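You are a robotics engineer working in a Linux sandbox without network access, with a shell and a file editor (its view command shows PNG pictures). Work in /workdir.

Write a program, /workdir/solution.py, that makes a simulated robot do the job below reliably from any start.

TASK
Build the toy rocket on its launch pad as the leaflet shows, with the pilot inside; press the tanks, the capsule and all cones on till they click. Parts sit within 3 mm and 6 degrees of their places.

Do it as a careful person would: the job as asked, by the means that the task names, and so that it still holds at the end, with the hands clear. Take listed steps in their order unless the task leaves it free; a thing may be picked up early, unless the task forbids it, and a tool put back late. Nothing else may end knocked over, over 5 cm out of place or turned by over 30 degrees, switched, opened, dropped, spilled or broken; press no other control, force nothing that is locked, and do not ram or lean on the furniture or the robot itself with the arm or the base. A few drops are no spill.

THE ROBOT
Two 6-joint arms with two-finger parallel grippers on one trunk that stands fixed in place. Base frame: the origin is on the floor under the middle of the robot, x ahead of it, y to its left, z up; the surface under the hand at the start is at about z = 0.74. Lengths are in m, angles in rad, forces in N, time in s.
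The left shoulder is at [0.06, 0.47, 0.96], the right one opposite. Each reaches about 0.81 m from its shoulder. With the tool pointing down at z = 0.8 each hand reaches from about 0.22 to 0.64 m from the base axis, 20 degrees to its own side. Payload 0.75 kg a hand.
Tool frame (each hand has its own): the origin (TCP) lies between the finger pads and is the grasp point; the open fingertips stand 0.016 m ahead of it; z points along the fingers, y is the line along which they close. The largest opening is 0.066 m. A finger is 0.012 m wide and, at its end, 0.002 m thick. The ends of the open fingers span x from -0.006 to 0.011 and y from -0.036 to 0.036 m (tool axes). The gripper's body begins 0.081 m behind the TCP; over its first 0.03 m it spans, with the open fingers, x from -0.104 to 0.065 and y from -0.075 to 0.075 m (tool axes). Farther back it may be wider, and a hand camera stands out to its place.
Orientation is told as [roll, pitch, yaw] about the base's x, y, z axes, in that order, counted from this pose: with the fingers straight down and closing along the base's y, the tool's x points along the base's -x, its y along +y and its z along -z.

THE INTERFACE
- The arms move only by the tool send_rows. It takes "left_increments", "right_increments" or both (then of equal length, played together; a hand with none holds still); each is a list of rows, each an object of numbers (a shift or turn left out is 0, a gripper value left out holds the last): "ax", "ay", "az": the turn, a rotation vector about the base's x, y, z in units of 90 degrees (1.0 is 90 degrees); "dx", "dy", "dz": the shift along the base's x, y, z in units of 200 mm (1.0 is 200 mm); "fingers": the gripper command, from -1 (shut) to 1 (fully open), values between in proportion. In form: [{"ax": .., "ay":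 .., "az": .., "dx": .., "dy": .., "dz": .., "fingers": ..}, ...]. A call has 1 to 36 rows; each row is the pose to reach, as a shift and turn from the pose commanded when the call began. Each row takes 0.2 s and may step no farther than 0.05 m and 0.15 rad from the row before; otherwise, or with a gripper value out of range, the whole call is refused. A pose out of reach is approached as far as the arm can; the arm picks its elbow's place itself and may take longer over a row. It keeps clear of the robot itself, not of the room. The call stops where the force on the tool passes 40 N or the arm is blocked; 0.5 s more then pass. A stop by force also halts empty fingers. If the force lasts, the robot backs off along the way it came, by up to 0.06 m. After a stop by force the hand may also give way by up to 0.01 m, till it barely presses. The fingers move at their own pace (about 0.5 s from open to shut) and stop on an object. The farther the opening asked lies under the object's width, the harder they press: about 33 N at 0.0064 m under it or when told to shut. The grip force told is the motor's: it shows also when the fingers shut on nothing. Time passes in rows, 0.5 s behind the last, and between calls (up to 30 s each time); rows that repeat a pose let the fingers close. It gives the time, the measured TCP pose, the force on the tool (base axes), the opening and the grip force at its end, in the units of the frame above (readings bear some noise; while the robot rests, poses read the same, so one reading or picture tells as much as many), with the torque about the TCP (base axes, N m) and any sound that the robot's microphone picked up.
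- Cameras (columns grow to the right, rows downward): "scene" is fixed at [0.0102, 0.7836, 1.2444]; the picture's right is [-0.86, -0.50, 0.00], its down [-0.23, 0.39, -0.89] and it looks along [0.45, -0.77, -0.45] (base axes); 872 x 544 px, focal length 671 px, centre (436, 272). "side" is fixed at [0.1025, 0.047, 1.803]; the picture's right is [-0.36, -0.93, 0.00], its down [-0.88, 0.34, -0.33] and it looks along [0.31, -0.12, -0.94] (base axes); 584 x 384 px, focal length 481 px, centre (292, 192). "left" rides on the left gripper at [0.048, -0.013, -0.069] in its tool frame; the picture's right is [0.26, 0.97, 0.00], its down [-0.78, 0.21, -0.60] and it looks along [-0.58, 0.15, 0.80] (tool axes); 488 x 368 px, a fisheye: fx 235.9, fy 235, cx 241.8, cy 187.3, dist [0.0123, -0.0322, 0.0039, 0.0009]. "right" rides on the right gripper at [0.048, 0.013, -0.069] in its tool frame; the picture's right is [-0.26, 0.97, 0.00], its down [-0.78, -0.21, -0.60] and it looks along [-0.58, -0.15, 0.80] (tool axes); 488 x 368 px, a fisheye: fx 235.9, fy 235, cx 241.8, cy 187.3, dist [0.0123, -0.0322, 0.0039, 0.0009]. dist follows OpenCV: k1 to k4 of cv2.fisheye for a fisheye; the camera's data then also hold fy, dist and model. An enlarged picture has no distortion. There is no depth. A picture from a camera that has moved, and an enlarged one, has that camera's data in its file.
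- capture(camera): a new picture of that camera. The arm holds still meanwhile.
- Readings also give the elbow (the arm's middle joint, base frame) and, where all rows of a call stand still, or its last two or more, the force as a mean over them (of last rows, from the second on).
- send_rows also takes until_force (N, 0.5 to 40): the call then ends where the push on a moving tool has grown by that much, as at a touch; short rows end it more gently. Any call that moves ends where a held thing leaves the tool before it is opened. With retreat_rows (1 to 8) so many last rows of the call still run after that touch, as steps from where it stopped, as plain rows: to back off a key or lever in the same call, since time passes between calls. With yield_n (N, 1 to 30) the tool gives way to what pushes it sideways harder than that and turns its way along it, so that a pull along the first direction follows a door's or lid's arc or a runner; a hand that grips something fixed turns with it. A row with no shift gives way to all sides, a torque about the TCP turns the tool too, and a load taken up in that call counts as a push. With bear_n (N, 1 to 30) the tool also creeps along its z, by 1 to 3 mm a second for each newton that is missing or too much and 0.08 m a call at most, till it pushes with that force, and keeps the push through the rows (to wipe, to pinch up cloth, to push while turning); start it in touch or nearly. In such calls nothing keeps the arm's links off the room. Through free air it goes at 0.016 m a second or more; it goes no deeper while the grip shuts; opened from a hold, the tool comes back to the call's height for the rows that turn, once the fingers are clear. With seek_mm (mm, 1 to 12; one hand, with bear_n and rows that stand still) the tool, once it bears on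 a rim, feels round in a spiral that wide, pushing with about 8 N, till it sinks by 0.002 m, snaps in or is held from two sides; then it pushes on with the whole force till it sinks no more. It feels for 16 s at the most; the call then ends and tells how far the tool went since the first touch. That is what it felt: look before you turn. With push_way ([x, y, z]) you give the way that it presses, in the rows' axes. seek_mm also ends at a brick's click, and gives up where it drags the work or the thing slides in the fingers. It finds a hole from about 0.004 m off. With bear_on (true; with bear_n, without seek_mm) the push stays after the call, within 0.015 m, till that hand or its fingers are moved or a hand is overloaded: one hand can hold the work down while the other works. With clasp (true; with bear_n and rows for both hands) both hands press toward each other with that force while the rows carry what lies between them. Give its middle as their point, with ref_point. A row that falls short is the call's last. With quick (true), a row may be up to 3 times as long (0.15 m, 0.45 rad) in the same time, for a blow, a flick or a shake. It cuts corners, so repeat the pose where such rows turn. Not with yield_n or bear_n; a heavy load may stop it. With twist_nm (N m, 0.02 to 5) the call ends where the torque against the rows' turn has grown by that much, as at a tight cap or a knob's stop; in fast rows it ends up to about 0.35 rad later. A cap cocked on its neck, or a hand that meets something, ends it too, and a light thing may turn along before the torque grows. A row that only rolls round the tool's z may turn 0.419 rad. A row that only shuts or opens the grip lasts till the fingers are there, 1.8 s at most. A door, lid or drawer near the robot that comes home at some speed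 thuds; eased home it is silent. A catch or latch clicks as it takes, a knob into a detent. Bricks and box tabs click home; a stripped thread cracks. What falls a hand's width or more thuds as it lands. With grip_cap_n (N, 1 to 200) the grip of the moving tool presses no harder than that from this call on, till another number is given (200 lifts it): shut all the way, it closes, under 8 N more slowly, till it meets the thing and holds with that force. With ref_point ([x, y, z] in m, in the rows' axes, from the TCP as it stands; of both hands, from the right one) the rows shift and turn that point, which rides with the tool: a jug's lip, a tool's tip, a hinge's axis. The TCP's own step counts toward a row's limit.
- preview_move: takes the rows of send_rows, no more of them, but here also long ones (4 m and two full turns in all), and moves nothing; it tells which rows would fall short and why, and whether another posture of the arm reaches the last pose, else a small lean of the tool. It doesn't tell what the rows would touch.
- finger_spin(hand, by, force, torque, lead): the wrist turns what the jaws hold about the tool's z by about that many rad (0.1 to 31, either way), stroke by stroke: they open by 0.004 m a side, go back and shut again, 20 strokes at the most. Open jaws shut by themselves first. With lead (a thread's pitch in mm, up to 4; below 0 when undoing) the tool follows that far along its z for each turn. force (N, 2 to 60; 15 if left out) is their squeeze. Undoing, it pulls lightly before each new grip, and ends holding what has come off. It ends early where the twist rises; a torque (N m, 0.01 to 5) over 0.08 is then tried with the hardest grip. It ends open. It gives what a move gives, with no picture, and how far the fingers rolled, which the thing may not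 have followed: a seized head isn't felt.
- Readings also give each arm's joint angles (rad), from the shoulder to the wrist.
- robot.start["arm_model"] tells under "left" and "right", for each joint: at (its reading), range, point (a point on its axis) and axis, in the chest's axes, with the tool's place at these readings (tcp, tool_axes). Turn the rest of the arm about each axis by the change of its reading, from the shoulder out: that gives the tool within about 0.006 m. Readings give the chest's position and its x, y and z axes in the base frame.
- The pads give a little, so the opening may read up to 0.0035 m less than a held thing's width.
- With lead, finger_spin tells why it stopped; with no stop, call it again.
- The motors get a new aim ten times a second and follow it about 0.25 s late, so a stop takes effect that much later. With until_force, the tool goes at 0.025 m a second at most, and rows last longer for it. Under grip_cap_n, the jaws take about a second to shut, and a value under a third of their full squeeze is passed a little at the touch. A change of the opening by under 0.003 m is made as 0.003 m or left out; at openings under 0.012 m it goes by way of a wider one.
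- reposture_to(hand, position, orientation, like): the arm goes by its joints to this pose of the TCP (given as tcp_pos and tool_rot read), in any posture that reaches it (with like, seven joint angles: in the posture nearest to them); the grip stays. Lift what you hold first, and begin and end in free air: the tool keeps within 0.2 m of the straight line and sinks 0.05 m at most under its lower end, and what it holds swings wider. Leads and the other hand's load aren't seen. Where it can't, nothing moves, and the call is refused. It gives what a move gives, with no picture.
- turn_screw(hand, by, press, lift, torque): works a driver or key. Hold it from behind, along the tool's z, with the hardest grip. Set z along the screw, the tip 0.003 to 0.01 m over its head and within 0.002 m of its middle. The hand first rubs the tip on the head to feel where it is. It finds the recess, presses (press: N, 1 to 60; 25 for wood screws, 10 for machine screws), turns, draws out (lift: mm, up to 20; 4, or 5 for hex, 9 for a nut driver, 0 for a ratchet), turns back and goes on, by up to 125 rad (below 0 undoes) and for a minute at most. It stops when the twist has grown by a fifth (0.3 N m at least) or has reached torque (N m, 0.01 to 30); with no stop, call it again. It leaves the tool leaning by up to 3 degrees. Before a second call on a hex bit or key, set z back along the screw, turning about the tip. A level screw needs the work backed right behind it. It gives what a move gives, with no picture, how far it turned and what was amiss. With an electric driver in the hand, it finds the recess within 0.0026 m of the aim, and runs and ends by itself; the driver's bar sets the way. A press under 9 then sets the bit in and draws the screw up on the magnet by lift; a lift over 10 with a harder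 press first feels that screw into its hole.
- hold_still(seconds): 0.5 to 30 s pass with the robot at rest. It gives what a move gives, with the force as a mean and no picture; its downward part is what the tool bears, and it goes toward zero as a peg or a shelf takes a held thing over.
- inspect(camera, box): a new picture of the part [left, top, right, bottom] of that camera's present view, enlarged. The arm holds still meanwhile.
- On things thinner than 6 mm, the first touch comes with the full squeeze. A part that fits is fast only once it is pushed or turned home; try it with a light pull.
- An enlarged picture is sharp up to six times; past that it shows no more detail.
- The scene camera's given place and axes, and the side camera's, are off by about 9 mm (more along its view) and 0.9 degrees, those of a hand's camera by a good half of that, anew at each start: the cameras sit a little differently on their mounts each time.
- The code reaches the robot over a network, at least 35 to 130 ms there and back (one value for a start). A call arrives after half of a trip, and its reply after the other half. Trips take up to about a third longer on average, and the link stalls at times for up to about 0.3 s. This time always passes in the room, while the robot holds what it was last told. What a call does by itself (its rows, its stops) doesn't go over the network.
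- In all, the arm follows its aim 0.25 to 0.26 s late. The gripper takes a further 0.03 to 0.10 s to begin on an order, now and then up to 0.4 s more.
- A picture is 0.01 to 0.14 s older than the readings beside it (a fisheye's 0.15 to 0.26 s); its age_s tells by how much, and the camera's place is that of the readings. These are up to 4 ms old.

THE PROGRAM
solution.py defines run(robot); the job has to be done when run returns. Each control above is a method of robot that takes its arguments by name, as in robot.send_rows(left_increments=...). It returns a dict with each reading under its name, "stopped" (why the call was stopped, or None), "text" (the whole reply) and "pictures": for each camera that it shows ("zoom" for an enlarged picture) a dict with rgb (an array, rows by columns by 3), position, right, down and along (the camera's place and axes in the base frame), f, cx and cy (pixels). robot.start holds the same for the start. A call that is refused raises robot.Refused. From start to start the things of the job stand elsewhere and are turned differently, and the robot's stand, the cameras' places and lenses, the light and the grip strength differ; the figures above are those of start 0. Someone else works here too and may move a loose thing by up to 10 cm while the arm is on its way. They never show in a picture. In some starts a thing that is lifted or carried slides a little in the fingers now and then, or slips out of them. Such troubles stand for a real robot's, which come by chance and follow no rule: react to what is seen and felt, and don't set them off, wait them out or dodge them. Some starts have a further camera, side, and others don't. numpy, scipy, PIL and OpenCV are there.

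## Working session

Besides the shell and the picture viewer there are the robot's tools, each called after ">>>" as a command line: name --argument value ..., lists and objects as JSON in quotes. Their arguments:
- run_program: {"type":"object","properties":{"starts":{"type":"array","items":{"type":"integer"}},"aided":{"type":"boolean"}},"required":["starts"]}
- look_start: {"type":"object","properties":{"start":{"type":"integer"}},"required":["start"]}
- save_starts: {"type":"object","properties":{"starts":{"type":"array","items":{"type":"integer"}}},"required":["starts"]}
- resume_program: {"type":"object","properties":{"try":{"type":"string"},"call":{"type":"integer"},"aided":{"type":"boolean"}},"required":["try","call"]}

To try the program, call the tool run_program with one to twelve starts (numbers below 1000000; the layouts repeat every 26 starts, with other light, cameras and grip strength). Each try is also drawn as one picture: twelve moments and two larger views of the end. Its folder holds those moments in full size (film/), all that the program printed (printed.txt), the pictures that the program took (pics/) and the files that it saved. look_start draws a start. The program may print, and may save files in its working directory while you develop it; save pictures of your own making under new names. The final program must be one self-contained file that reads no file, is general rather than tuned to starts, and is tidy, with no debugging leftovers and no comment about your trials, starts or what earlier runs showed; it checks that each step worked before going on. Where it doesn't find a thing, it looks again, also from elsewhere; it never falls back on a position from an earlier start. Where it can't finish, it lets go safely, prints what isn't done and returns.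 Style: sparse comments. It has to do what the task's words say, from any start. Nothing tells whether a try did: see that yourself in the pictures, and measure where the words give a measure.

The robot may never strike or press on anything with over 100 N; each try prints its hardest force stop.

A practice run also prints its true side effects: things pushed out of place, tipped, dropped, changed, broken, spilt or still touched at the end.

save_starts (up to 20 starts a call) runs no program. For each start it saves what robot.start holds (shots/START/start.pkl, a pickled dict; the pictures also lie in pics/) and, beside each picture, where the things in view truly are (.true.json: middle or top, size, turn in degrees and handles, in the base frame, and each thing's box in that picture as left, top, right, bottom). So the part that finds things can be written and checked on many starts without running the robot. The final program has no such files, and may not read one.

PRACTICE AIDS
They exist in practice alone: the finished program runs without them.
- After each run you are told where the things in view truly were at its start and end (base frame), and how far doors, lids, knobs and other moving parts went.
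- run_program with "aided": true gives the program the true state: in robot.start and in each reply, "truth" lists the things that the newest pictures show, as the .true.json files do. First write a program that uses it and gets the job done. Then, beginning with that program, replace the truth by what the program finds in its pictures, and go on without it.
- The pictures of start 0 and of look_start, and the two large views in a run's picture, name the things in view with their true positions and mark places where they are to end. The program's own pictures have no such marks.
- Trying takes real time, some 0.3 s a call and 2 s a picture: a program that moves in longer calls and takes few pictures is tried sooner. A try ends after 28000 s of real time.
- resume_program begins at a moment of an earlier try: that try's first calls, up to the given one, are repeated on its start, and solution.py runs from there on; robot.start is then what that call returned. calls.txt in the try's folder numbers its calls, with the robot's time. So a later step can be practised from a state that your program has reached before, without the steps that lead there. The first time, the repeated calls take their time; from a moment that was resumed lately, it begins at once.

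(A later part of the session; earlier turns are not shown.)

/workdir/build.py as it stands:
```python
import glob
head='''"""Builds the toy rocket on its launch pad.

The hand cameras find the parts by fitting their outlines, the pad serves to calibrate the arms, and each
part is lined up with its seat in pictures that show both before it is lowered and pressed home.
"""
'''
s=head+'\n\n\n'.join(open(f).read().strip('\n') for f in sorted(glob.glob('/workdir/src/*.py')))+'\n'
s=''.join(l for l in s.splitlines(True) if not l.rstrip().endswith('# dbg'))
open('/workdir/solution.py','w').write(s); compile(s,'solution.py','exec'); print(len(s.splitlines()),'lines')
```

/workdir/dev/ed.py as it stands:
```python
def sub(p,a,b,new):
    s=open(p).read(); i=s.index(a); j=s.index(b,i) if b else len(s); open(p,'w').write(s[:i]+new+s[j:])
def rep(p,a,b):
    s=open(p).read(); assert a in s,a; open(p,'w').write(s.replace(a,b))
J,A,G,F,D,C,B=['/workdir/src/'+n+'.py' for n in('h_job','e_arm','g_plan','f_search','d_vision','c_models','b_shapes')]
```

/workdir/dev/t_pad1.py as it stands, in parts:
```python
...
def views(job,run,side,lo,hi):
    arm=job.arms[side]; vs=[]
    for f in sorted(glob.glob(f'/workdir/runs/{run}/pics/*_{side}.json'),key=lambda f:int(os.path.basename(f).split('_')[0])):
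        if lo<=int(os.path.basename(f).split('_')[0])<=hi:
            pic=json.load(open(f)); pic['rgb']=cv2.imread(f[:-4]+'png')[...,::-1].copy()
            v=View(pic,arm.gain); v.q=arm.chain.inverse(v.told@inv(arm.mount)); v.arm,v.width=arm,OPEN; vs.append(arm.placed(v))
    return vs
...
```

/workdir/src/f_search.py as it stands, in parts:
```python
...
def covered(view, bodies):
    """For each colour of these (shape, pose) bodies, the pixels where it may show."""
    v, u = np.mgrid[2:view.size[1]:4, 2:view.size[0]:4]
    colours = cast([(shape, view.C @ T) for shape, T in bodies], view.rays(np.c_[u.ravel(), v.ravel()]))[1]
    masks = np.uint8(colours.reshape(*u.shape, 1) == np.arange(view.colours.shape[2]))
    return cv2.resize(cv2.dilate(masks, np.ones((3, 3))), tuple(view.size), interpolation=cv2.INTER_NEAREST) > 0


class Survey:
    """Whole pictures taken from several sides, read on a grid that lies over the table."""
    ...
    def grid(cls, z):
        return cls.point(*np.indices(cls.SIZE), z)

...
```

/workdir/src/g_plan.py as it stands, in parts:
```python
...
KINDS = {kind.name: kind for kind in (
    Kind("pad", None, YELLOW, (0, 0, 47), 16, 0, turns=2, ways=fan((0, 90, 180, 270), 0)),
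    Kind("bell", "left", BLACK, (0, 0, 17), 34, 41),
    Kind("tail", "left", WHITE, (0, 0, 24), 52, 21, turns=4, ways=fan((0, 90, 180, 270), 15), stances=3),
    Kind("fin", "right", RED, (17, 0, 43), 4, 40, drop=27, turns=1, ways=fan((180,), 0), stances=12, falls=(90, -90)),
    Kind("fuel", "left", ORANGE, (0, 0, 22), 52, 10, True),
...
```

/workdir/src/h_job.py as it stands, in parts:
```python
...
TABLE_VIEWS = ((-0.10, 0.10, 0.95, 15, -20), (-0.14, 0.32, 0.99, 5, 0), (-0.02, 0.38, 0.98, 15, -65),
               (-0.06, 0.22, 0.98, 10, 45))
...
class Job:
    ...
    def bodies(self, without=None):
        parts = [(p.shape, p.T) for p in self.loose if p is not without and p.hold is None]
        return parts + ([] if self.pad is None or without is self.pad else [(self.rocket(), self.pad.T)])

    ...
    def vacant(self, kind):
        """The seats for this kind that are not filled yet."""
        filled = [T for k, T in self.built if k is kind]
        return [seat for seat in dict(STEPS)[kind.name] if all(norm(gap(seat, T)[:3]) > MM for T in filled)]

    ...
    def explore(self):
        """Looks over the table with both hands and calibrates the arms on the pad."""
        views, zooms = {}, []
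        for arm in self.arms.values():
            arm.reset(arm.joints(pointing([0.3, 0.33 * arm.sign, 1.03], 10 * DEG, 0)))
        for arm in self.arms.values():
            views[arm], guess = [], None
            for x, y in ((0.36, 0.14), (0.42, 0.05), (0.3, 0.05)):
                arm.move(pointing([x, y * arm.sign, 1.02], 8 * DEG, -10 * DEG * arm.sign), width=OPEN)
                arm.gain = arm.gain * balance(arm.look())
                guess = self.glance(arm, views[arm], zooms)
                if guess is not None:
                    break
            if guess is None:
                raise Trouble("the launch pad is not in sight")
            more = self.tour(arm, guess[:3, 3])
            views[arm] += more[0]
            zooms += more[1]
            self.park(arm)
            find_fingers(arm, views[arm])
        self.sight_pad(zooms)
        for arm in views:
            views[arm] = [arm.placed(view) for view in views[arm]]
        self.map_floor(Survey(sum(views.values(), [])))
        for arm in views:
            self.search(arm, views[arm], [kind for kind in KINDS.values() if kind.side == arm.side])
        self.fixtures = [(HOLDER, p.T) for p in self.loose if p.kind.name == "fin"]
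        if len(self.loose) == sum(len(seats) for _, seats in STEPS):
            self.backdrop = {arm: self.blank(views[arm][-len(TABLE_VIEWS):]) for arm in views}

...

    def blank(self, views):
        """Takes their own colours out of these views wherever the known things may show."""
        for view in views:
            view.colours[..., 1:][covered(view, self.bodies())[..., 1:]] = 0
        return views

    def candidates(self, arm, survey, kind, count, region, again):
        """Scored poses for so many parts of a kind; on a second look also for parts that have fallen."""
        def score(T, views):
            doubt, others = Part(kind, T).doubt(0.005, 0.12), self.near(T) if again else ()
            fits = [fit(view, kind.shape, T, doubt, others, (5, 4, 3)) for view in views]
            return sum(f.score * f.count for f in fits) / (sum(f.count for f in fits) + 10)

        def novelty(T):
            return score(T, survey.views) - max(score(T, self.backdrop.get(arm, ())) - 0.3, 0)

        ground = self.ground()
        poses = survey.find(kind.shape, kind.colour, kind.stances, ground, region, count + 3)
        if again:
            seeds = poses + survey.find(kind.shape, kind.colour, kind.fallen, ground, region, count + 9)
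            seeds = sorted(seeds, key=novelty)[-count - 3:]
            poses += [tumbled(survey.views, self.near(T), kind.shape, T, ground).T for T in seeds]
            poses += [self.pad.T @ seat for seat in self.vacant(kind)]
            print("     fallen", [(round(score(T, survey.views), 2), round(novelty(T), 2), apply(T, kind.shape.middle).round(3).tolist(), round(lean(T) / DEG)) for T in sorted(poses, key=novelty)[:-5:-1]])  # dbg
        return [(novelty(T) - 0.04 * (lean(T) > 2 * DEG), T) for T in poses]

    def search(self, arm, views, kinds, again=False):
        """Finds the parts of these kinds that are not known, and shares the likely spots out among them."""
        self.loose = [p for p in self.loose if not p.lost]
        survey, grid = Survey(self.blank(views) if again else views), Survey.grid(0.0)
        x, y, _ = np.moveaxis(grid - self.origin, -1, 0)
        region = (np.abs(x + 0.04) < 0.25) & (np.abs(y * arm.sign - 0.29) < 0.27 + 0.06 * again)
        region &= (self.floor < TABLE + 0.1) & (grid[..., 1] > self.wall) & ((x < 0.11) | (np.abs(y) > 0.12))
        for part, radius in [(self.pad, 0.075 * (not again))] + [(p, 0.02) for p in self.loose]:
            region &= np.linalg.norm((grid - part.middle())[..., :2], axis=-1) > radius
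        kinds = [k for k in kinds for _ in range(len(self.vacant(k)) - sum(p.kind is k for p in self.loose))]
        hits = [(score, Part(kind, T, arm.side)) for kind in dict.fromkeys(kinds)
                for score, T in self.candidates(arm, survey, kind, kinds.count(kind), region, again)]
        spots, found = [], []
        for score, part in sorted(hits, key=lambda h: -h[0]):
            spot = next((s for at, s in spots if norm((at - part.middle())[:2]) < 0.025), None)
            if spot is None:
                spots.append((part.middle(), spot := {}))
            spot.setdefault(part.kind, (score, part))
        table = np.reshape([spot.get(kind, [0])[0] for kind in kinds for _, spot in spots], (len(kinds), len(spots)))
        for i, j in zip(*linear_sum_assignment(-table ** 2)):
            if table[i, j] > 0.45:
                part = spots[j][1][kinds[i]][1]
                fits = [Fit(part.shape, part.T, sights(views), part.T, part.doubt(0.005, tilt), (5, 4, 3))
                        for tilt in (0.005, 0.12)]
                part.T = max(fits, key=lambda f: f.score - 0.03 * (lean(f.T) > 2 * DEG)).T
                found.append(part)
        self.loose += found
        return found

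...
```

```bash
cd /workdir/dev; cat > /tmp/x.py <<'E'
from ed import *
sub(J,"    def blank(self, views):","    def candidates(self",'''    def blank(self, views, kinds):
        """Takes the colours of these kinds out of the views wherever known things show them."""
        colours = [kind.colour for kind in kinds]
        for view in views:
            view.colours[..., colours] *= ~covered(view, self.bodies())[..., colours]
        return views

''')
line='''        kinds = [k for k in kinds for _ in range(len(self.vacant(k)) - sum(p.kind is k for p in self.loose))]
'''
rep(J,line,'')
rep(J,'''        survey, grid = Survey(self.blank(views) if again else views), Survey.grid(0.0)
''',line+'''        survey, grid = Survey(self.blank(views, kinds) if again else views), Survey.grid(0.0)
''')
rep(J,"self.blank(views[arm][-len(TABLE_VIEWS):])","self.blank(views[arm][-len(TABLE_VIEWS):], KINDS.values())")
rep('/workdir/dev/t_pad1.py',"[-4:])}","[-4:],KINDS.values())}")
E
PYTHONPATH=. python /tmp/x.py; timeout 560 python t_pad1.py "[('043_start1',47,'bell','left',70),('043_start11',97,'tail','left',135),('042_start20',77,'tail','left',90),('042_start43',79,'tail','right',0)]"; cd ..; for s in 0 4 7 8 9 10; do echo "== $s"; grep "Trouble\|STUDY\|DROPPED" runs/043_start$s/log.txt; done
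```

```text
('043_start1', 47, 'bell', 'left', 70) 43s [([0.543, 0.176, 0.765], 103)]
     fallen [(0.68, 0.68, [0.543, 0.176, 0.765], 103), (0.64, 0.42, [0.59, 0.617, 0.768], 108), (0.4, 0.4, [0.543, 0.174, 0.755], 0), (0.59, 0.38, [0.593, 0.626, 0.761], 109)]

('043_start11', 97, 'tail', 'left', 135) 98s [([0.354, 0.188, 0.772], 79)]
     fallen [(0.68, 0.68, [0.355, 0.188, 0.772], 79), (0.68, 0.68, [0.355, 0.188, 0.772], 79), (0.52, 0.52, [0.359, 0.191, 0.776], 97), (0.46, 0.46, [0.354, 0.186, 0.772], 0)]

('042_start20', 77, 'tail', 'left', 90) 76s [([0.387, 0.025, 0.781], 0)]
     fallen [(0.69, 0.69, [0.387, 0.025, 0.771], 180), (0.69, 0.69, [0.387, 0.025, 0.771], 178), (0.67, 0.67, [0.387, 0.024, 0.784], 0), (0.51, 0.51, [0.3, -0.065, 0.775], 77)]

('042_start43', 79, 'tail', 'right', 0) 61s [([0.284, -0.226, 0.76], 112)]
     fallen [(0.59, 0.59, [0.284, -0.223, 0.769], 106), (0.62, 0.55, [0.282, -0.215, 0.764], 91), (0.58, 0.54, [0.281, -0.234, 0.776], 85), (0.54, 0.54, [0.279, -0.207, 0.772], 0)]

== 0
DROPPED ['bell', 0.6205277665580189, 0] 22 [0.3818, 0.0641, 0.8604]
Trouble: the left arm let go for practice.
     STUDY bell [0.394 0.085 0.749] 0 ['0.73', '0.76', '0.75']
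DROPPED ['tail', 0.7474585216338983, 0] 23 [0.3871, -0.0063, 0.8624]
Trouble: the left arm let go for practice.
     STUDY tail [0.378 0.031 0.782] 90 ['0.73', '0.65', '0.67']
== 4
DROPPED ['bell', 0.44231377420026796, 0] 12 [0.3763, 0.1519, 0.8594]
Trouble: the left arm let go for practice.
     STUDY bell [0.512 0.083 0.756] 104 ['0.69', '0.75', '0.75']
DROPPED ['tail', 0.2732401373590743, 0] 7 [0.3628, 0.1915, 0.8679]
Trouble: the left arm let go for practice.
     STUDY tail [0.393 0.258 0.771] 90 ['0.65', '0.62', '0.52']
Trouble: the left arm stopped in row 5 (left hand): the held thing left the tool; the commanded pose is now the measured one.
     STUDY tail [0.419 0.242 0.771] 90 ['0.65', '0.59', '0.55']
== 7
DROPPED ['bell', 0.9091326395221098, 0] 28 [0.4274, -0.0184, 0.8437]
Trouble: the left arm let go for practice.
     STUDY bell [ 0.435 -0.017  0.765] 0 ['0.64', '0.64', '0.64']
DROPPED ['fin', 0.37211075992054776, 0] 7 [0.4294, -0.1546, 0.9135]
Trouble: the right arm let go for practice.
     STUDY fin [ 0.481 -0.119  0.749] 90 ['0.75', '0.75', '0.74']
== 8
DROPPED ['bell', 0.691557445018594, 0] 18 [0.4255, -0.0067, 0.8571]
Trouble: the left arm let go for practice.
     STUDY bell [0.429 0.03  0.764] 0 ['0.54', '0.63', '0.65']
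DROPPED ['tail', 0.6475296053731991, 0] 18 [0.427, 0.0121, 0.8645]
Trouble: the left arm let go for practice.
     STUDY tail [0.425 0.122 0.765] 90 ['0.71', '0.72', '0.77']
== 9
DROPPED ['tail', 0.6365458305320901, 0] 15 [0.3774, -0.0229, 0.8657]
Trouble: the left arm let go for practice.
     STUDY tail [0.388 0.022 0.784] 0 ['0.67', '0.67', '0.59']
DROPPED ['fin', 0.19439592967201066, 1] 6 [0.4168, -0.2244, 0.9139]
Trouble: the right arm let go for practice.
     STUDY fin [ 0.395 -0.174  0.747] 103 ['0.70', '0.75', '0.72']
== 10
DROPPED ['bell', 0.7941333483012636, 0] 19 [0.4307, -0.009, 0.8539]
Trouble: the left arm let go for practice.
     STUDY bell [0.369 0.081 0.759] 104 ['0.67', '0.69', '0.68']
DROPPED ['tail', 0.7016629811278637, 0] 19 [0.4253, -0.0056, 0.8673]
Trouble: the left arm let go for practice.
     STUDY tail [0.424 0.042 0.782] 91 ['0.68', '0.66', '0.69']
```

```bash
cd /workdir; echo '{"seed":2,"steps":6,"count":2,"drops":[["bell",1],["tail",1],["fin",1.5]]}' > dev/drop.json; python build.py; cp dev/main_slip.py solution.py
```

```text
2061 lines
```

>>> run_program --starts '[12,13,14,15,16,17,18,19,20,21,22,23]'

```text
start 12: the program ran to its end; ended at 798 s after 376 calls; force stops 0; side effects: none; picture: runs/044_start12/film.png
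truly, at the start (base frame, m): launch pad middle [0.581, -0.002, 0.768], turned -69.0 degrees; engine bell middle [0.468, 0.403, 0.756], turned -90.0 degrees; tail section middle [0.468, 0.315, 0.773], turned -90.0 degrees; rocket fin middle [0.478, -0.192, 0.777], turned -91.0 degrees; rocket fin middle [0.476, -0.312, 0.777], turned -91.0 degrees; rocket fin middle [0.53, -0.193, 0.777], turned -91.0 degrees; rocket fin middle [0.528, -0.313, 0.777], turned -91.0 degrees; side booster middle [0.659, -0.156, 0.805], turned -91.0 degrees; side booster middle [0.655, -0.356, 0.805], turned -91.0 degrees; booster yoke middle [0.615, -0.256, 0.763], turned -91.0 degrees; toy pilot middle [0.578, 0.225, 0.762], turned 71.0 degrees; fuel tank middle [0.468, 0.227, 0.774], turned -90.0 degrees; booster cone middle [0.438, -0.408, 0.755], turned 80.0 degrees; booster cone middle [0.426, -0.333, 0.759], turned 167.0 degrees; oxygen tank middle [0.658, 0.448, 0.767], turned -81.0 degrees; adapter cone middle [0.552, 0.315, 0.761], turned -90.0 degrees
truly, at the end (base frame, m): launch pad middle [0.42, -0.03, 0.768], turned 144.0 degrees; engine bell middle [0.42, -0.03, 0.766], turned -71.0 degrees; tail section middle [0.42, -0.03, 0.803], turned 145.0 degrees; rocket fin middle [0.457, -0.023, 0.788], turned 10.0 degrees; rocket fin middle [0.382, -0.037, 0.788], turned -170.0 degrees; rocket fin middle [0.426, -0.068, 0.788], turned -81.0 degrees; rocket fin middle [0.413, 0.008, 0.788], turned 100.0 degrees; side booster middle [0.661, -0.156, 0.805], turned -91.0 degrees; side booster middle [0.659, -0.356, 0.805], turned -91.0 degrees; booster yoke middle [0.618, -0.256, 0.763], turned -91.0 degrees; toy pilot middle [0.578, 0.225, 0.762], turned 71.0 degrees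; fuel tank middle [0.468, 0.227, 0.774], turned -90.0 degrees; booster cone middle [0.438, -0.408, 0.755], turned 80.0 degrees; booster cone middle [0.429, -0.334, 0.759], turned 167.0 degrees; oxygen tank middle [0.658, 0.448, 0.767], turned -81.0 degrees; adapter cone middle [0.552, 0.315, 0.761], turned -90.0 degrees
6 built; 2 troubles; ["DROPPED ['bell', 0.492131493037431, 0] 12 [0.4289, 0.0725, 0.8577]", "DROPPED ['tail', 0.7570253322519179, 0] 21 [0.4238, -0.0166, 0.8663]"] ALL DONE

start 13: the program ran to its end; ended at 648 s after 303 calls; force stops 0; side effects: none; picture: runs/044_start13/film.png
truly, at the start (base frame, m): launch pad middle [0.46, -0.025, 0.768], turned -82.0 degrees; engine bell middle [0.377, 0.404, 0.754], turned 134.0 degrees; tail section middle [0.368, 0.255, 0.773], turned -100.0 degrees; rocket fin middle [0.381, -0.218, 0.777], turned -96.0 degrees; rocket fin middle [0.369, -0.338, 0.777], turned -96.0 degrees; rocket fin middle [0.433, -0.224, 0.777], turned -96.0 degrees; rocket fin middle [0.42, -0.343, 0.777], turned -96.0 degrees; side booster middle [0.564, -0.199, 0.805], turned -96.0 degrees; side booster middle [0.543, -0.398, 0.805], turned -96.0 degrees; booster yoke middle [0.512, -0.294, 0.763], turned -96.0 degrees; toy pilot middle [0.508, 0.265, 0.762], turned 39.0 degrees; fuel tank middle [0.353, 0.169, 0.774], turned -100.0 degrees; booster cone middle [0.369, -0.399, 0.761], turned -117.0 degrees; booster cone middle [0.31, -0.411, 0.758], turned -22.0 degrees; oxygen tank middle [0.499, 0.363, 0.767], turned 38.0 degrees; adapter cone middle [0.546, 0.143, 0.761], turned 165.0 degrees
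truly, at the end (base frame, m): launch pad middle [0.378, -0.026, 0.768], turned 148.0 degrees; engine bell middle [0.378, -0.025, 0.766], turned 90.0 degrees; tail section middle [0.378, -0.026, 0.803], turned -32.0 degrees; rocket fin middle [0.387, -0.063, 0.788], turned -77.0 degrees; rocket fin middle [0.415, -0.018, 0.788], turned 13.0 degrees; rocket fin middle [0.341, -0.034, 0.788], turned -167.0 degrees; rocket fin middle [0.369, 0.011, 0.788], turned 103.0 degrees; side booster middle [0.569, -0.199, 0.805], turned -96.0 degrees; side booster middle [0.548, -0.398, 0.805], turned -96.0 degrees; booster yoke middle [0.516, -0.295, 0.763], turned -96.0 degrees; toy pilot middle [0.508, 0.265, 0.762], turned 39.0 degrees; fuel tank middle [0.353, 0.169, 0.774], turned -100.0 degrees; booster cone middle [0.374, -0.399, 0.761], turned -117.0 degrees; booster cone middle [0.313, -0.411, 0.758], turned -24.0 degrees; oxygen tank middle [0.499, 0.363, 0.767], turned 38.0 degrees; adapter cone middle [0.546, 0.143, 0.761], turned 165.0 degrees
6 built; 2 troubles; ["DROPPED ['bell', 0.776294228540532, 0] 27 [0.386, 0.0076, 0.8643]", "DROPPED ['tail', 0.39045720228849806, 0] 11 [0.3755, 0.1, 0.8692]"] ALL DONE

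start 14: the program ran to its end; ended at 865 s after 388 calls; force stops 0; side effects: none; picture: runs/044_start14/film.png
truly, at the start (base frame, m): launch pad middle [0.575, -0.039, 0.768], turned -77.0 degrees; engine bell middle [0.682, 0.401, 0.754], turned -10.0 degrees; tail section middle [0.482, 0.305, 0.773], turned -180.0 degrees; rocket fin middle [0.48, -0.225, 0.777], turned -101.0 degrees; rocket fin middle [0.458, -0.343, 0.777], turned -101.0 degrees; rocket fin middle [0.531, -0.235, 0.777], turned -101.0 degrees; rocket fin middle [0.509, -0.353, 0.777], turned -101.0 degrees; side booster middle [0.664, -0.221, 0.805], turned -101.0 degrees; side booster middle [0.627, -0.418, 0.805], turned -101.0 degrees; booster yoke middle [0.604, -0.312, 0.763], turned -101.0 degrees; toy pilot middle [0.663, 0.173, 0.762], turned 1.0 degrees; fuel tank middle [0.471, 0.18, 0.774], turned -91.0 degrees; booster cone middle [0.445, -0.416, 0.761], turned -96.0 degrees; booster cone middle [0.415, -0.288, 0.758], turned -119.0 degrees; oxygen tank middle [0.521, 0.388, 0.767], turned -18.0 degrees; adapter cone middle [0.556, 0.267, 0.761], turned -91.0 degrees
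truly, at the end (base frame, m): launch pad middle [0.411, -0.028, 0.768], turned 21.0 degrees; engine bell middle [0.411, -0.028, 0.766], turned -63.0 degrees; tail section middle [0.41, -0.028, 0.803], turned -69.0 degrees; rocket fin middle [0.375, -0.012, 0.788], turned 156.0 degrees; rocket fin middle [0.426, 0.007, 0.788], turned 66.0 degrees; rocket fin middle [0.445, -0.043, 0.788], turned -24.0 degrees; rocket fin middle [0.394, -0.062, 0.788], turned -114.0 degrees; side booster middle [0.666, -0.221, 0.805], turned -101.0 degrees; side booster middle [0.629, -0.418, 0.805], turned -101.0 degrees; booster yoke middle [0.606, -0.312, 0.763], turned -101.0 degrees; toy pilot middle [0.663, 0.173, 0.762], turned 1.0 degrees; fuel tank middle [0.471, 0.18, 0.774], turned -91.0 degrees; booster cone middle [0.447, -0.417, 0.761], turned -96.0 degrees; booster cone middle [0.416, -0.288, 0.758], turned -120.0 degrees; oxygen tank middle [0.521, 0.388, 0.767], turned -18.0 degrees; adapter cone middle [0.556, 0.267, 0.761], turned -91.0 degrees
6 built; 3 troubles; ["DROPPED ['bell', 0.30110356593349763, 0] 9 [0.5925, 0.2623, 0.9237]", "DROPPED ['fin', 0.345927654452589, 0] 6 [0.4432, -0.117, 0.9125]"] ALL DONE

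start 15: the program ran to its end; ended at 795 s after 393 calls; force stops 0; side effects: none; picture: runs/044_start15/film.png
truly, at the start (base frame, m): launch pad middle [0.463, -0.09, 0.768], turned -88.0 degrees; engine bell middle [0.316, 0.332, 0.756], turned -39.0 degrees; tail section middle [0.357, 0.21, 0.773], turned -82.0 degrees; rocket fin middle [0.362, -0.253, 0.777], turned -90.0 degrees; rocket fin middle [0.362, -0.373, 0.777], turned -90.0 degrees; rocket fin middle [0.414, -0.253, 0.777], turned -90.0 degrees; rocket fin middle [0.414, -0.373, 0.777], turned -90.0 degrees; side booster middle [0.542, -0.215, 0.805], turned -90.0 degrees; side booster middle [0.542, -0.415, 0.805], turned -90.0 degrees; booster yoke middle [0.5, -0.315, 0.763], turned -90.0 degrees; toy pilot middle [0.561, 0.135, 0.762], turned -90.0 degrees; fuel tank middle [0.369, 0.123, 0.774], turned -82.0 degrees; booster cone middle [0.422, -0.444, 0.761], turned 109.0 degrees; booster cone middle [0.323, -0.42, 0.761], turned 97.0 degrees; oxygen tank middle [0.502, 0.33, 0.767], turned -155.0 degrees; adapter cone middle [0.475, 0.213, 0.761], turned -71.0 degrees
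truly, at the end (base frame, m): launch pad middle [0.37, -0.032, 0.768], turned 15.0 degrees; engine bell middle [0.37, -0.032, 0.766], turned 161.0 degrees; tail section middle [0.37, -0.032, 0.803], turned 15.0 degrees; rocket fin middle [0.389, 0.001, 0.788], turned 60.0 degrees; rocket fin middle [0.337, -0.012, 0.788], turned 149.0 degrees; rocket fin middle [0.403, -0.051, 0.788], turned -30.0 degrees; rocket fin middle [0.351, -0.065, 0.788], turned -120.0 degrees; side booster middle [0.549, -0.215, 0.805], turned -91.0 degrees; side booster middle [0.547, -0.415, 0.805], turned -91.0 degrees; booster yoke middle [0.505, -0.314, 0.763], turned -91.0 degrees; toy pilot middle [0.562, 0.135, 0.762], turned -90.0 degrees; fuel tank middle [0.369, 0.122, 0.774], turned -82.0 degrees; booster cone middle [0.427, -0.443, 0.761], turned 109.0 degrees; booster cone middle [0.328, -0.418, 0.761], turned 96.0 degrees; oxygen tank middle [0.502, 0.33, 0.767], turned -155.0 degrees; adapter cone middle [0.476, 0.212, 0.761], turned -71.0 degrees
6 built; 3 troubles; ["DROPPED ['bell', 0.8617678642733396, 0] 20 [0.3908, -0.0257, 0.8485]", "DROPPED ['fin', 0.4402651186790748, 2] 15 [0.354, -0.2222, 0.9177]"] ALL DONE

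start 16: the program ran to its end; ended at 712 s after 328 calls; force stops 0; side effects: none; picture: runs/044_start16/film.png
truly, at the start (base frame, m): launch pad middle [0.534, -0.004, 0.768], turned -97.0 degrees; engine bell middle [0.371, 0.379, 0.755], turned -114.0 degrees; tail section middle [0.426, 0.26, 0.773], turned -89.0 degrees; rocket fin middle [0.427, -0.25, 0.777], turned -92.0 degrees; rocket fin middle [0.423, -0.37, 0.777], turned -92.0 degrees; rocket fin middle [0.479, -0.252, 0.777], turned -92.0 degrees; rocket fin middle [0.475, -0.372, 0.777], turned -92.0 degrees; side booster middle [0.608, -0.219, 0.805], turned -92.0 degrees; side booster middle [0.601, -0.418, 0.805], turned -92.0 degrees; booster yoke middle [0.563, -0.317, 0.763], turned -92.0 degrees; toy pilot middle [0.567, 0.171, 0.762], turned 153.0 degrees; fuel tank middle [0.427, 0.172, 0.774], turned -89.0 degrees; booster cone middle [0.542, -0.216, 0.761], turned -92.0 degrees; booster cone middle [0.457, -0.461, 0.758], turned -105.0 degrees; oxygen tank middle [0.599, 0.379, 0.767], turned 136.0 degrees; adapter cone middle [0.51, 0.261, 0.761], turned -89.0 degrees
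truly, at the end (base frame, m): launch pad middle [0.38, -0.025, 0.768], turned 151.0 degrees; engine bell middle [0.381, -0.025, 0.766], turned 160.0 degrees; tail section middle [0.38, -0.026, 0.803], turned 151.0 degrees; rocket fin middle [0.37, 0.011, 0.788], turned 106.0 degrees; rocket fin middle [0.344, -0.037, 0.788], turned -164.0 degrees; rocket fin middle [0.391, -0.063, 0.788], turned -74.0 degrees; rocket fin middle [0.417, -0.015, 0.788], turned 16.0 degrees; side booster middle [0.613, -0.218, 0.805], turned -92.0 degrees; side booster middle [0.607, -0.418, 0.805], turned -92.0 degrees; booster yoke middle [0.568, -0.317, 0.763], turned -92.0 degrees; toy pilot middle [0.567, 0.171, 0.762], turned 153.0 degrees; fuel tank middle [0.427, 0.172, 0.774], turned -89.0 degrees; booster cone middle [0.547, -0.216, 0.761], turned -92.0 degrees; booster cone middle [0.46, -0.461, 0.758], turned -112.0 degrees; oxygen tank middle [0.599, 0.379, 0.767], turned 136.0 degrees; adapter cone middle [0.51, 0.261, 0.761], turned -89.0 degrees
6 built; 2 troubles; ["DROPPED ['bell', 0.7596904819066295, 0] 25 [0.3888, -0.012, 0.8626]", "DROPPED ['tail', 0.19545590419834724, 0] 5 [0.4139, 0.2011, 0.8696]"] ALL DONE

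start 17: the program ran to its end; ended at 543 s after 228 calls; force stops 0; side effects: none; picture: runs/044_start17/film.png
truly, at the start (base frame, m): launch pad middle [0.483, -0.036, 0.768], turned -88.0 degrees; engine bell middle [0.327, 0.402, 0.754], turned 114.0 degrees; tail section middle [0.354, 0.253, 0.773], turned -95.0 degrees; rocket fin middle [0.357, -0.257, 0.777], turned -88.0 degrees; rocket fin middle [0.362, -0.377, 0.777], turned -88.0 degrees; rocket fin middle [0.409, -0.255, 0.777], turned -88.0 degrees; rocket fin middle [0.414, -0.375, 0.777], turned -88.0 degrees; side booster middle [0.535, -0.211, 0.805], turned -88.0 degrees; side booster middle [0.543, -0.411, 0.805], turned -88.0 degrees; booster yoke middle [0.497, -0.313, 0.763], turned -88.0 degrees; toy pilot middle [0.406, 0.158, 0.762], turned -83.0 degrees; fuel tank middle [0.346, 0.165, 0.774], turned -95.0 degrees; booster cone middle [0.305, -0.361, 0.758], turned 161.0 degrees; booster cone middle [0.41, -0.459, 0.759], turned -166.0 degrees; oxygen tank middle [0.501, 0.365, 0.767], turned 83.0 degrees; adapter cone middle [0.438, 0.245, 0.761], turned -95.0 degrees
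truly, at the end (base frame, m): launch pad middle [0.395, -0.026, 0.768], turned -36.0 degrees; engine bell middle [0.395, -0.026, 0.766], turned -89.0 degrees; tail section middle [0.345, -0.14, 0.767], turned 155.0 degrees; rocket fin middle [0.357, -0.257, 0.777], turned -88.0 degrees; rocket fin middle [0.362, -0.377, 0.777], turned -88.0 degrees; rocket fin middle [0.409, -0.255, 0.777], turned -88.0 degrees; rocket fin middle [0.414, -0.375, 0.777], turned -88.0 degrees; side booster middle [0.535, -0.211, 0.805], turned -88.0 degrees; side booster middle [0.543, -0.411, 0.805], turned -88.0 degrees; booster yoke middle [0.497, -0.313, 0.763], turned -88.0 degrees; toy pilot middle [0.406, 0.158, 0.762], turned -83.0 degrees; fuel tank middle [0.346, 0.165, 0.774], turned -95.0 degrees; booster cone middle [0.305, -0.361, 0.758], turned 161.0 degrees; booster cone middle [0.41, -0.459, 0.759], turned -166.0 degrees; oxygen tank middle [0.501, 0.365, 0.767], turned 83.0 degrees; adapter cone middle [0.438, 0.245, 0.761], turned -95.0 degrees
1 built; 8 troubles; ["DROPPED ['tail', 0.44231377420026796, 0] 12 [0.3768, 0.0856, 0.8725]"] ine 709, in persist
    raise Trouble(last)
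vis.Trouble: reposture_to was refused: it found no way there; nothing moved

start 18: the program ran to its end; ended at 982 s after 465 calls; force stops 0; side effects: none; picture: runs/044_start18/film.png
truly, at the start (base frame, m): launch pad middle [0.54, 0.047, 0.768], turned -57.0 degrees; engine bell middle [0.422, 0.408, 0.756], turned 3.0 degrees; tail section middle [0.453, 0.306, 0.773], turned -90.0 degrees; rocket fin middle [0.483, -0.173, 0.777], turned -106.0 degrees; rocket fin middle [0.45, -0.288, 0.777], turned -106.0 degrees; rocket fin middle [0.533, -0.187, 0.777], turned -106.0 degrees; rocket fin middle [0.5, -0.302, 0.777], turned -106.0 degrees; side booster middle [0.667, -0.185, 0.805], turned -106.0 degrees; side booster middle [0.612, -0.377, 0.805], turned -106.0 degrees; booster yoke middle [0.599, -0.27, 0.763], turned -106.0 degrees; toy pilot middle [0.578, 0.215, 0.762], turned 137.0 degrees; fuel tank middle [0.452, 0.218, 0.774], turned -90.0 degrees; booster cone middle [0.603, -0.167, 0.761], turned -106.0 degrees; booster cone middle [0.469, -0.359, 0.761], turned 34.0 degrees; oxygen tank middle [0.5, 0.386, 0.767], turned -149.0 degrees; adapter cone middle [0.537, 0.306, 0.761], turned -90.0 degrees
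truly, at the end (base frame, m): launch pad middle [0.509, 0.053, 0.768], turned 46.0 degrees; engine bell middle [0.509, 0.052, 0.766], turned 151.0 degrees; tail section middle [0.509, 0.053, 0.803], turned 48.0 degrees; rocket fin middle [0.435, 0.096, 0.752], turned 162.0 degrees; rocket fin middle [0.547, 0.055, 0.788], turned 3.0 degrees; rocket fin middle [0.512, 0.015, 0.788], turned -87.0 degrees; rocket fin middle [0.502, -0.303, 0.777], turned -106.0 degrees; side booster middle [0.669, -0.185, 0.805], turned -106.0 degrees; side booster middle [0.614, -0.378, 0.805], turned -106.0 degrees; booster yoke middle [0.601, -0.27, 0.763], turned -106.0 degrees; toy pilot middle [0.579, 0.215, 0.762], turned 137.0 degrees; fuel tank middle [0.453, 0.218, 0.774], turned -90.0 degrees; booster cone middle [0.605, -0.167, 0.761], turned -106.0 degrees; booster cone middle [0.471, -0.36, 0.761], turned 34.0 degrees; oxygen tank middle [0.501, 0.386, 0.767], turned -150.0 degrees; adapter cone middle [0.538, 0.306, 0.761], turned -90.0 degrees
4 built; 11 troubles; ["DROPPED ['bell', 0.48852845145710344, 0] 11 [0.4263, 0.0938, 0.8635]", "DROPPED ['fin', 0.6424177105882101, 2] 13 [0.4759, 0.0125, 0.9139]"] "/workdir/src/h_job.py", line 709, in persist
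    raise Trouble(last)
vis.Trouble: the fingers did not close on the fin

start 19: the program ran to its end; ended at 863 s after 397 calls; force stops 0; side effects: none; picture: runs/044_start19/film.png
truly, at the start (base frame, m): launch pad middle [0.574, -0.033, 0.768], turned -90.0 degrees; engine bell middle [0.374, 0.369, 0.756], turned -32.0 degrees; tail section middle [0.411, 0.266, 0.773], turned -91.0 degrees; rocket fin middle [0.412, -0.253, 0.777], turned -90.0 degrees; rocket fin middle [0.412, -0.373, 0.777], turned -90.0 degrees; rocket fin middle [0.464, -0.253, 0.777], turned -90.0 degrees; rocket fin middle [0.464, -0.373, 0.777], turned -90.0 degrees; side booster middle [0.592, -0.215, 0.805], turned -90.0 degrees; side booster middle [0.592, -0.415, 0.805], turned -90.0 degrees; booster yoke middle [0.55, -0.315, 0.763], turned -90.0 degrees; toy pilot middle [0.548, 0.171, 0.762], turned 168.0 degrees; fuel tank middle [0.408, 0.178, 0.774], turned -91.0 degrees; booster cone middle [0.353, -0.298, 0.755], turned 7.0 degrees; booster cone middle [0.643, -0.419, 0.758], turned -105.0 degrees; oxygen tank middle [0.542, 0.402, 0.766], turned -169.0 degrees; adapter cone middle [0.495, 0.264, 0.761], turned -91.0 degrees
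truly, at the end (base frame, m): launch pad middle [0.38, -0.029, 0.768], turned 54.0 degrees; engine bell middle [0.38, -0.028, 0.766], turned 168.0 degrees; tail section middle [0.38, -0.028, 0.803], turned 55.0 degrees; rocket fin middle [0.342, -0.035, 0.788], turned -170.0 degrees; rocket fin middle [0.373, 0.009, 0.788], turned 100.0 degrees; rocket fin middle [0.418, -0.022, 0.788], turned 10.0 degrees; rocket fin middle [0.386, -0.066, 0.788], turned -80.0 degrees; side booster middle [0.595, -0.215, 0.805], turned -90.0 degrees; side booster middle [0.595, -0.415, 0.805], turned -90.0 degrees; booster yoke middle [0.552, -0.315, 0.763], turned -90.0 degrees; toy pilot middle [0.548, 0.171, 0.762], turned 168.0 degrees; fuel tank middle [0.408, 0.178, 0.774], turned -91.0 degrees; booster cone middle [0.353, -0.298, 0.755], turned 7.0 degrees; booster cone middle [0.645, -0.419, 0.758], turned -103.0 degrees; oxygen tank middle [0.542, 0.402, 0.766], turned -169.0 degrees; adapter cone middle [0.495, 0.264, 0.761], turned -91.0 degrees
6 built; 3 troubles; ["DROPPED ['bell', 0.6835292003759547, 0] 18 [0.3816, -0.0151, 0.8562]", "DROPPED ['fin', 0.7477418589728103, 1] 26 [0.3525, -0.0487, 0.9127]"] ALL DONE

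start 20: the program ran to its end; ended at 764 s after 350 calls; force stops 0; side effects: none; picture: runs/044_start20/film.png
truly, at the start (base frame, m): launch pad middle [0.506, -0.044, 0.768], turned -126.0 degrees; engine bell middle [0.477, 0.386, 0.756], turned 4.0 degrees; tail section middle [0.424, 0.272, 0.773], turned -99.0 degrees; rocket fin middle [0.421, -0.291, 0.777], turned -86.0 degrees; rocket fin middle [0.43, -0.411, 0.777], turned -86.0 degrees; rocket fin middle [0.473, -0.287, 0.777], turned -86.0 degrees; rocket fin middle [0.482, -0.407, 0.777], turned -86.0 degrees; side booster middle [0.598, -0.239, 0.805], turned -86.0 degrees; side booster middle [0.613, -0.439, 0.805], turned -86.0 degrees; booster yoke middle [0.563, -0.342, 0.763], turned -86.0 degrees; toy pilot middle [0.484, 0.315, 0.762], turned 77.0 degrees; fuel tank middle [0.41, 0.185, 0.774], turned -99.0 degrees; booster cone middle [0.367, -0.277, 0.758], turned -12.0 degrees; booster cone middle [0.52, -0.461, 0.761], turned 12.0 degrees; oxygen tank middle [0.634, 0.355, 0.767], turned 10.0 degrees; adapter cone middle [0.507, 0.259, 0.761], turned -99.0 degrees
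truly, at the end (base frame, m): launch pad middle [0.388, -0.03, 0.768], turned 141.0 degrees; engine bell middle [0.387, -0.029, 0.766], turned 13.0 degrees; tail section middle [0.388, -0.03, 0.803], turned -39.0 degrees; rocket fin middle [0.392, -0.068, 0.788], turned -84.0 degrees; rocket fin middle [0.426, -0.026, 0.788], turned 6.0 degrees; rocket fin middle [0.35, -0.033, 0.788], turned -174.0 degrees; rocket fin middle [0.384, 0.008, 0.788], turned 96.0 degrees; side booster middle [0.601, -0.239, 0.805], turned -86.0 degrees; side booster middle [0.616, -0.439, 0.805], turned -86.0 degrees; booster yoke middle [0.567, -0.342, 0.763], turned -86.0 degrees; toy pilot middle [0.484, 0.315, 0.762], turned 77.0 degrees; fuel tank middle [0.41, 0.185, 0.774], turned -99.0 degrees; booster cone middle [0.37, -0.277, 0.758], turned -13.0 degrees; booster cone middle [0.523, -0.461, 0.761], turned 12.0 degrees; oxygen tank middle [0.634, 0.355, 0.767], turned 10.0 degrees; adapter cone middle [0.507, 0.259, 0.761], turned -99.0 degrees
6 built; 2 troubles; ["DROPPED ['bell', 0.2004623626860523, 0] 4 [0.4535, 0.2951, 0.8578]", "DROPPED ['fin', 0.9234407275978245, 0] 33 [0.3458, -0.0272, 0.9139]"] ALL DONE

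start 21: the program ran to its end; ended at 860 s after 403 calls; force stops 0; side effects: rocket fin1 on the floor; picture: runs/044_start21/film.png
truly, at the start (base frame, m): launch pad middle [0.446, -0.074, 0.768], turned -98.0 degrees; engine bell middle [0.338, 0.334, 0.755], turned 87.0 degrees; tail section middle [0.368, 0.243, 0.773], turned 159.0 degrees; rocket fin middle [0.38, -0.285, 0.777], turned -95.0 degrees; rocket fin middle [0.369, -0.404, 0.777], turned -95.0 degrees; rocket fin middle [0.432, -0.289, 0.777], turned -95.0 degrees; rocket fin middle [0.421, -0.409, 0.777], turned -95.0 degrees; side booster middle [0.563, -0.263, 0.805], turned -95.0 degrees; side booster middle [0.544, -0.462, 0.805], turned -95.0 degrees; booster yoke middle [0.512, -0.359, 0.763], turned -95.0 degrees; toy pilot middle [0.546, 0.19, 0.762], turned -42.0 degrees; fuel tank middle [0.365, 0.117, 0.774], turned -95.0 degrees; booster cone middle [0.411, -0.466, 0.761], turned -9.0 degrees; booster cone middle [0.309, -0.352, 0.755], turned -100.0 degrees; oxygen tank middle [0.548, 0.291, 0.767], turned 18.0 degrees; adapter cone middle [0.46, 0.239, 0.761], turned 100.0 degrees
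truly, at the end (base frame, m): launch pad middle [0.376, -0.022, 0.768], turned 149.0 degrees; engine bell middle [0.376, -0.022, 0.766], turned 90.0 degrees; tail section middle [0.376, -0.022, 0.803], turned 60.0 degrees; rocket fin middle [0.413, -0.013, 0.788], turned 15.0 degrees; rocket fin middle [0.304, -0.054, 0.003], turned 38.0 degrees; rocket fin middle [0.366, 0.015, 0.788], turned 105.0 degrees; rocket fin middle [0.339, -0.032, 0.788], turned -165.0 degrees; side booster middle [0.568, -0.263, 0.805], turned -95.0 degrees; side booster middle [0.55, -0.463, 0.805], turned -95.0 degrees; booster yoke middle [0.517, -0.359, 0.763], turned -95.0 degrees; toy pilot middle [0.546, 0.19, 0.762], turned -42.0 degrees; fuel tank middle [0.365, 0.116, 0.774], turned -95.0 degrees; booster cone middle [0.416, -0.467, 0.761], turned -9.0 degrees; booster cone middle [0.309, -0.352, 0.755], turned -100.0 degrees; oxygen tank middle [0.548, 0.29, 0.767], turned 18.0 degrees; adapter cone middle [0.46, 0.239, 0.761], turned 100.0 degrees
5 built; 10 troubles; ["DROPPED ['tail', 0.3102353384232339, 0] 9 [0.3723, 0.1449, 0.867]", "DROPPED ['fin', 0.7259223632809865, 2] 26 [0.3393, -0.0506, 0.9161]"] ^^^^^^^^^^
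  File "/workdir/src/h_job.py", line 709, in persist
    raise Trouble(last)
vis.Trouble: no fin is in sight

start 22: the program ran to its end; ended at 927 s after 421 calls; force stops 0; side effects: none; picture: runs/044_start22/film.png
truly, at the start (base frame, m): launch pad middle [0.545, -0.049, 0.768], turned -111.0 degrees; engine bell middle [0.608, 0.411, 0.754], turned 74.0 degrees; tail section middle [0.474, 0.311, 0.773], turned 100.0 degrees; rocket fin middle [0.46, -0.257, 0.777], turned -89.0 degrees; rocket fin middle [0.461, -0.377, 0.777], turned -89.0 degrees; rocket fin middle [0.512, -0.257, 0.777], turned -89.0 degrees; rocket fin middle [0.513, -0.377, 0.777], turned -89.0 degrees; side booster middle [0.639, -0.217, 0.805], turned -89.0 degrees; side booster middle [0.641, -0.417, 0.805], turned -89.0 degrees; booster yoke middle [0.598, -0.317, 0.763], turned -89.0 degrees; toy pilot middle [0.635, 0.31, 0.762], turned -91.0 degrees; fuel tank middle [0.466, 0.182, 0.774], turned -91.0 degrees; booster cone middle [0.573, -0.218, 0.761], turned -89.0 degrees; booster cone middle [0.437, -0.433, 0.761], turned -157.0 degrees; oxygen tank middle [0.69, 0.347, 0.766], turned 78.0 degrees; adapter cone middle [0.565, 0.307, 0.761], turned 41.0 degrees
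truly, at the end (base frame, m): launch pad middle [0.416, -0.019, 0.768], turned 18.0 degrees; engine bell middle [0.416, -0.019, 0.766], turned 39.0 degrees; tail section middle [0.416, -0.019, 0.803], turned -162.0 degrees; rocket fin middle [0.398, -0.053, 0.788], turned -117.0 degrees; rocket fin middle [0.449, -0.037, 0.788], turned -27.0 degrees; rocket fin middle [0.382, -0.002, 0.788], turned 153.0 degrees; rocket fin middle [0.433, 0.015, 0.788], turned 63.0 degrees; side booster middle [0.64, -0.217, 0.805], turned -89.0 degrees; side booster middle [0.642, -0.417, 0.805], turned -89.0 degrees; booster yoke middle [0.599, -0.317, 0.763], turned -89.0 degrees; toy pilot middle [0.635, 0.31, 0.762], turned -91.0 degrees; fuel tank middle [0.466, 0.182, 0.774], turned -91.0 degrees; booster cone middle [0.574, -0.218, 0.761], turned -89.0 degrees; booster cone middle [0.438, -0.433, 0.761], turned -156.0 degrees; oxygen tank middle [0.69, 0.347, 0.766], turned 78.0 degrees; adapter cone middle [0.565, 0.306, 0.761], turned 41.0 degrees
6 built; 3 troubles; ["DROPPED ['tail', 0.6180574431512398, 0] 16 [0.4284, -0.0119, 0.8676]", "DROPPED ['fin', 0.2802636281478298, 0] 5 [0.4647, -0.1413, 0.9082]"] ALL DONE

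start 23: the program ran to its end; ended at 1134 s after 293 calls; force stops 0; side effects: rocket tail on the floor; picture: runs/044_start23/film.png
truly, at the start (base frame, m): launch pad middle [0.581, 0.101, 0.768], turned -101.0 degrees; engine bell middle [0.529, 0.549, 0.756], turned 93.0 degrees; tail section middle [0.468, 0.415, 0.773], turned -90.0 degrees; rocket fin middle [0.46, -0.126, 0.777], turned -89.0 degrees; rocket fin middle [0.463, -0.246, 0.777], turned -89.0 degrees; rocket fin middle [0.512, -0.125, 0.777], turned -89.0 degrees; rocket fin middle [0.515, -0.245, 0.777], turned -89.0 degrees; side booster middle [0.64, -0.084, 0.805], turned -89.0 degrees; side booster middle [0.644, -0.284, 0.805], turned -89.0 degrees; booster yoke middle [0.6, -0.185, 0.763], turned -89.0 degrees; toy pilot middle [0.635, 0.396, 0.762], turned 2.0 degrees; fuel tank middle [0.468, 0.327, 0.774], turned -90.0 degrees; booster cone middle [0.501, -0.307, 0.761], turned -108.0 degrees; booster cone middle [0.578, -0.285, 0.761], turned -89.0 degrees; oxygen tank middle [0.641, 0.544, 0.767], turned 30.0 degrees; adapter cone middle [0.593, 0.454, 0.761], turned 27.0 degrees
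truly, at the end (base frame, m): launch pad middle [0.425, 0.048, 0.768], turned -37.0 degrees; engine bell middle [0.425, 0.048, 0.766], turned 9.0 degrees; tail section middle [0.186, 0.21, 0.026], turned 180.0 degrees; rocket fin middle [0.46, -0.126, 0.777], turned -89.0 degrees; rocket fin middle [0.463, -0.246, 0.777], turned -89.0 degrees; rocket fin middle [0.512, -0.125, 0.777], turned -89.0 degrees; rocket fin middle [0.515, -0.245, 0.777], turned -89.0 degrees; side booster middle [0.64, -0.084, 0.805], turned -89.0 degrees; side booster middle [0.644, -0.284, 0.805], turned -89.0 degrees; booster yoke middle [0.6, -0.185, 0.763], turned -89.0 degrees; toy pilot middle [0.635, 0.396, 0.762], turned 2.0 degrees; fuel tank middle [0.468, 0.327, 0.774], turned -90.0 degrees; booster cone middle [0.501, -0.307, 0.761], turned -108.0 degrees; booster cone middle [0.578, -0.285, 0.761], turned -89.0 degrees; oxygen tank middle [0.641, 0.544, 0.767], turned 30.0 degrees; adapter cone middle [0.593, 0.454, 0.761], turned 27.0 degrees
1 built; 11 troubles; ["DROPPED ['bell', 0.9272269038182097, 0] 25 [0.4301, 0.0387, 0.8459]", "DROPPED ['tail', 0.7556722898306855, 0] 22 [0.4233, 0.0513, 0.8708]"] ^^^^^^^^^
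  File "/workdir/src/h_job.py", line 709, in persist
    raise Trouble(last)
vis.Trouble: no tail is in sight
```

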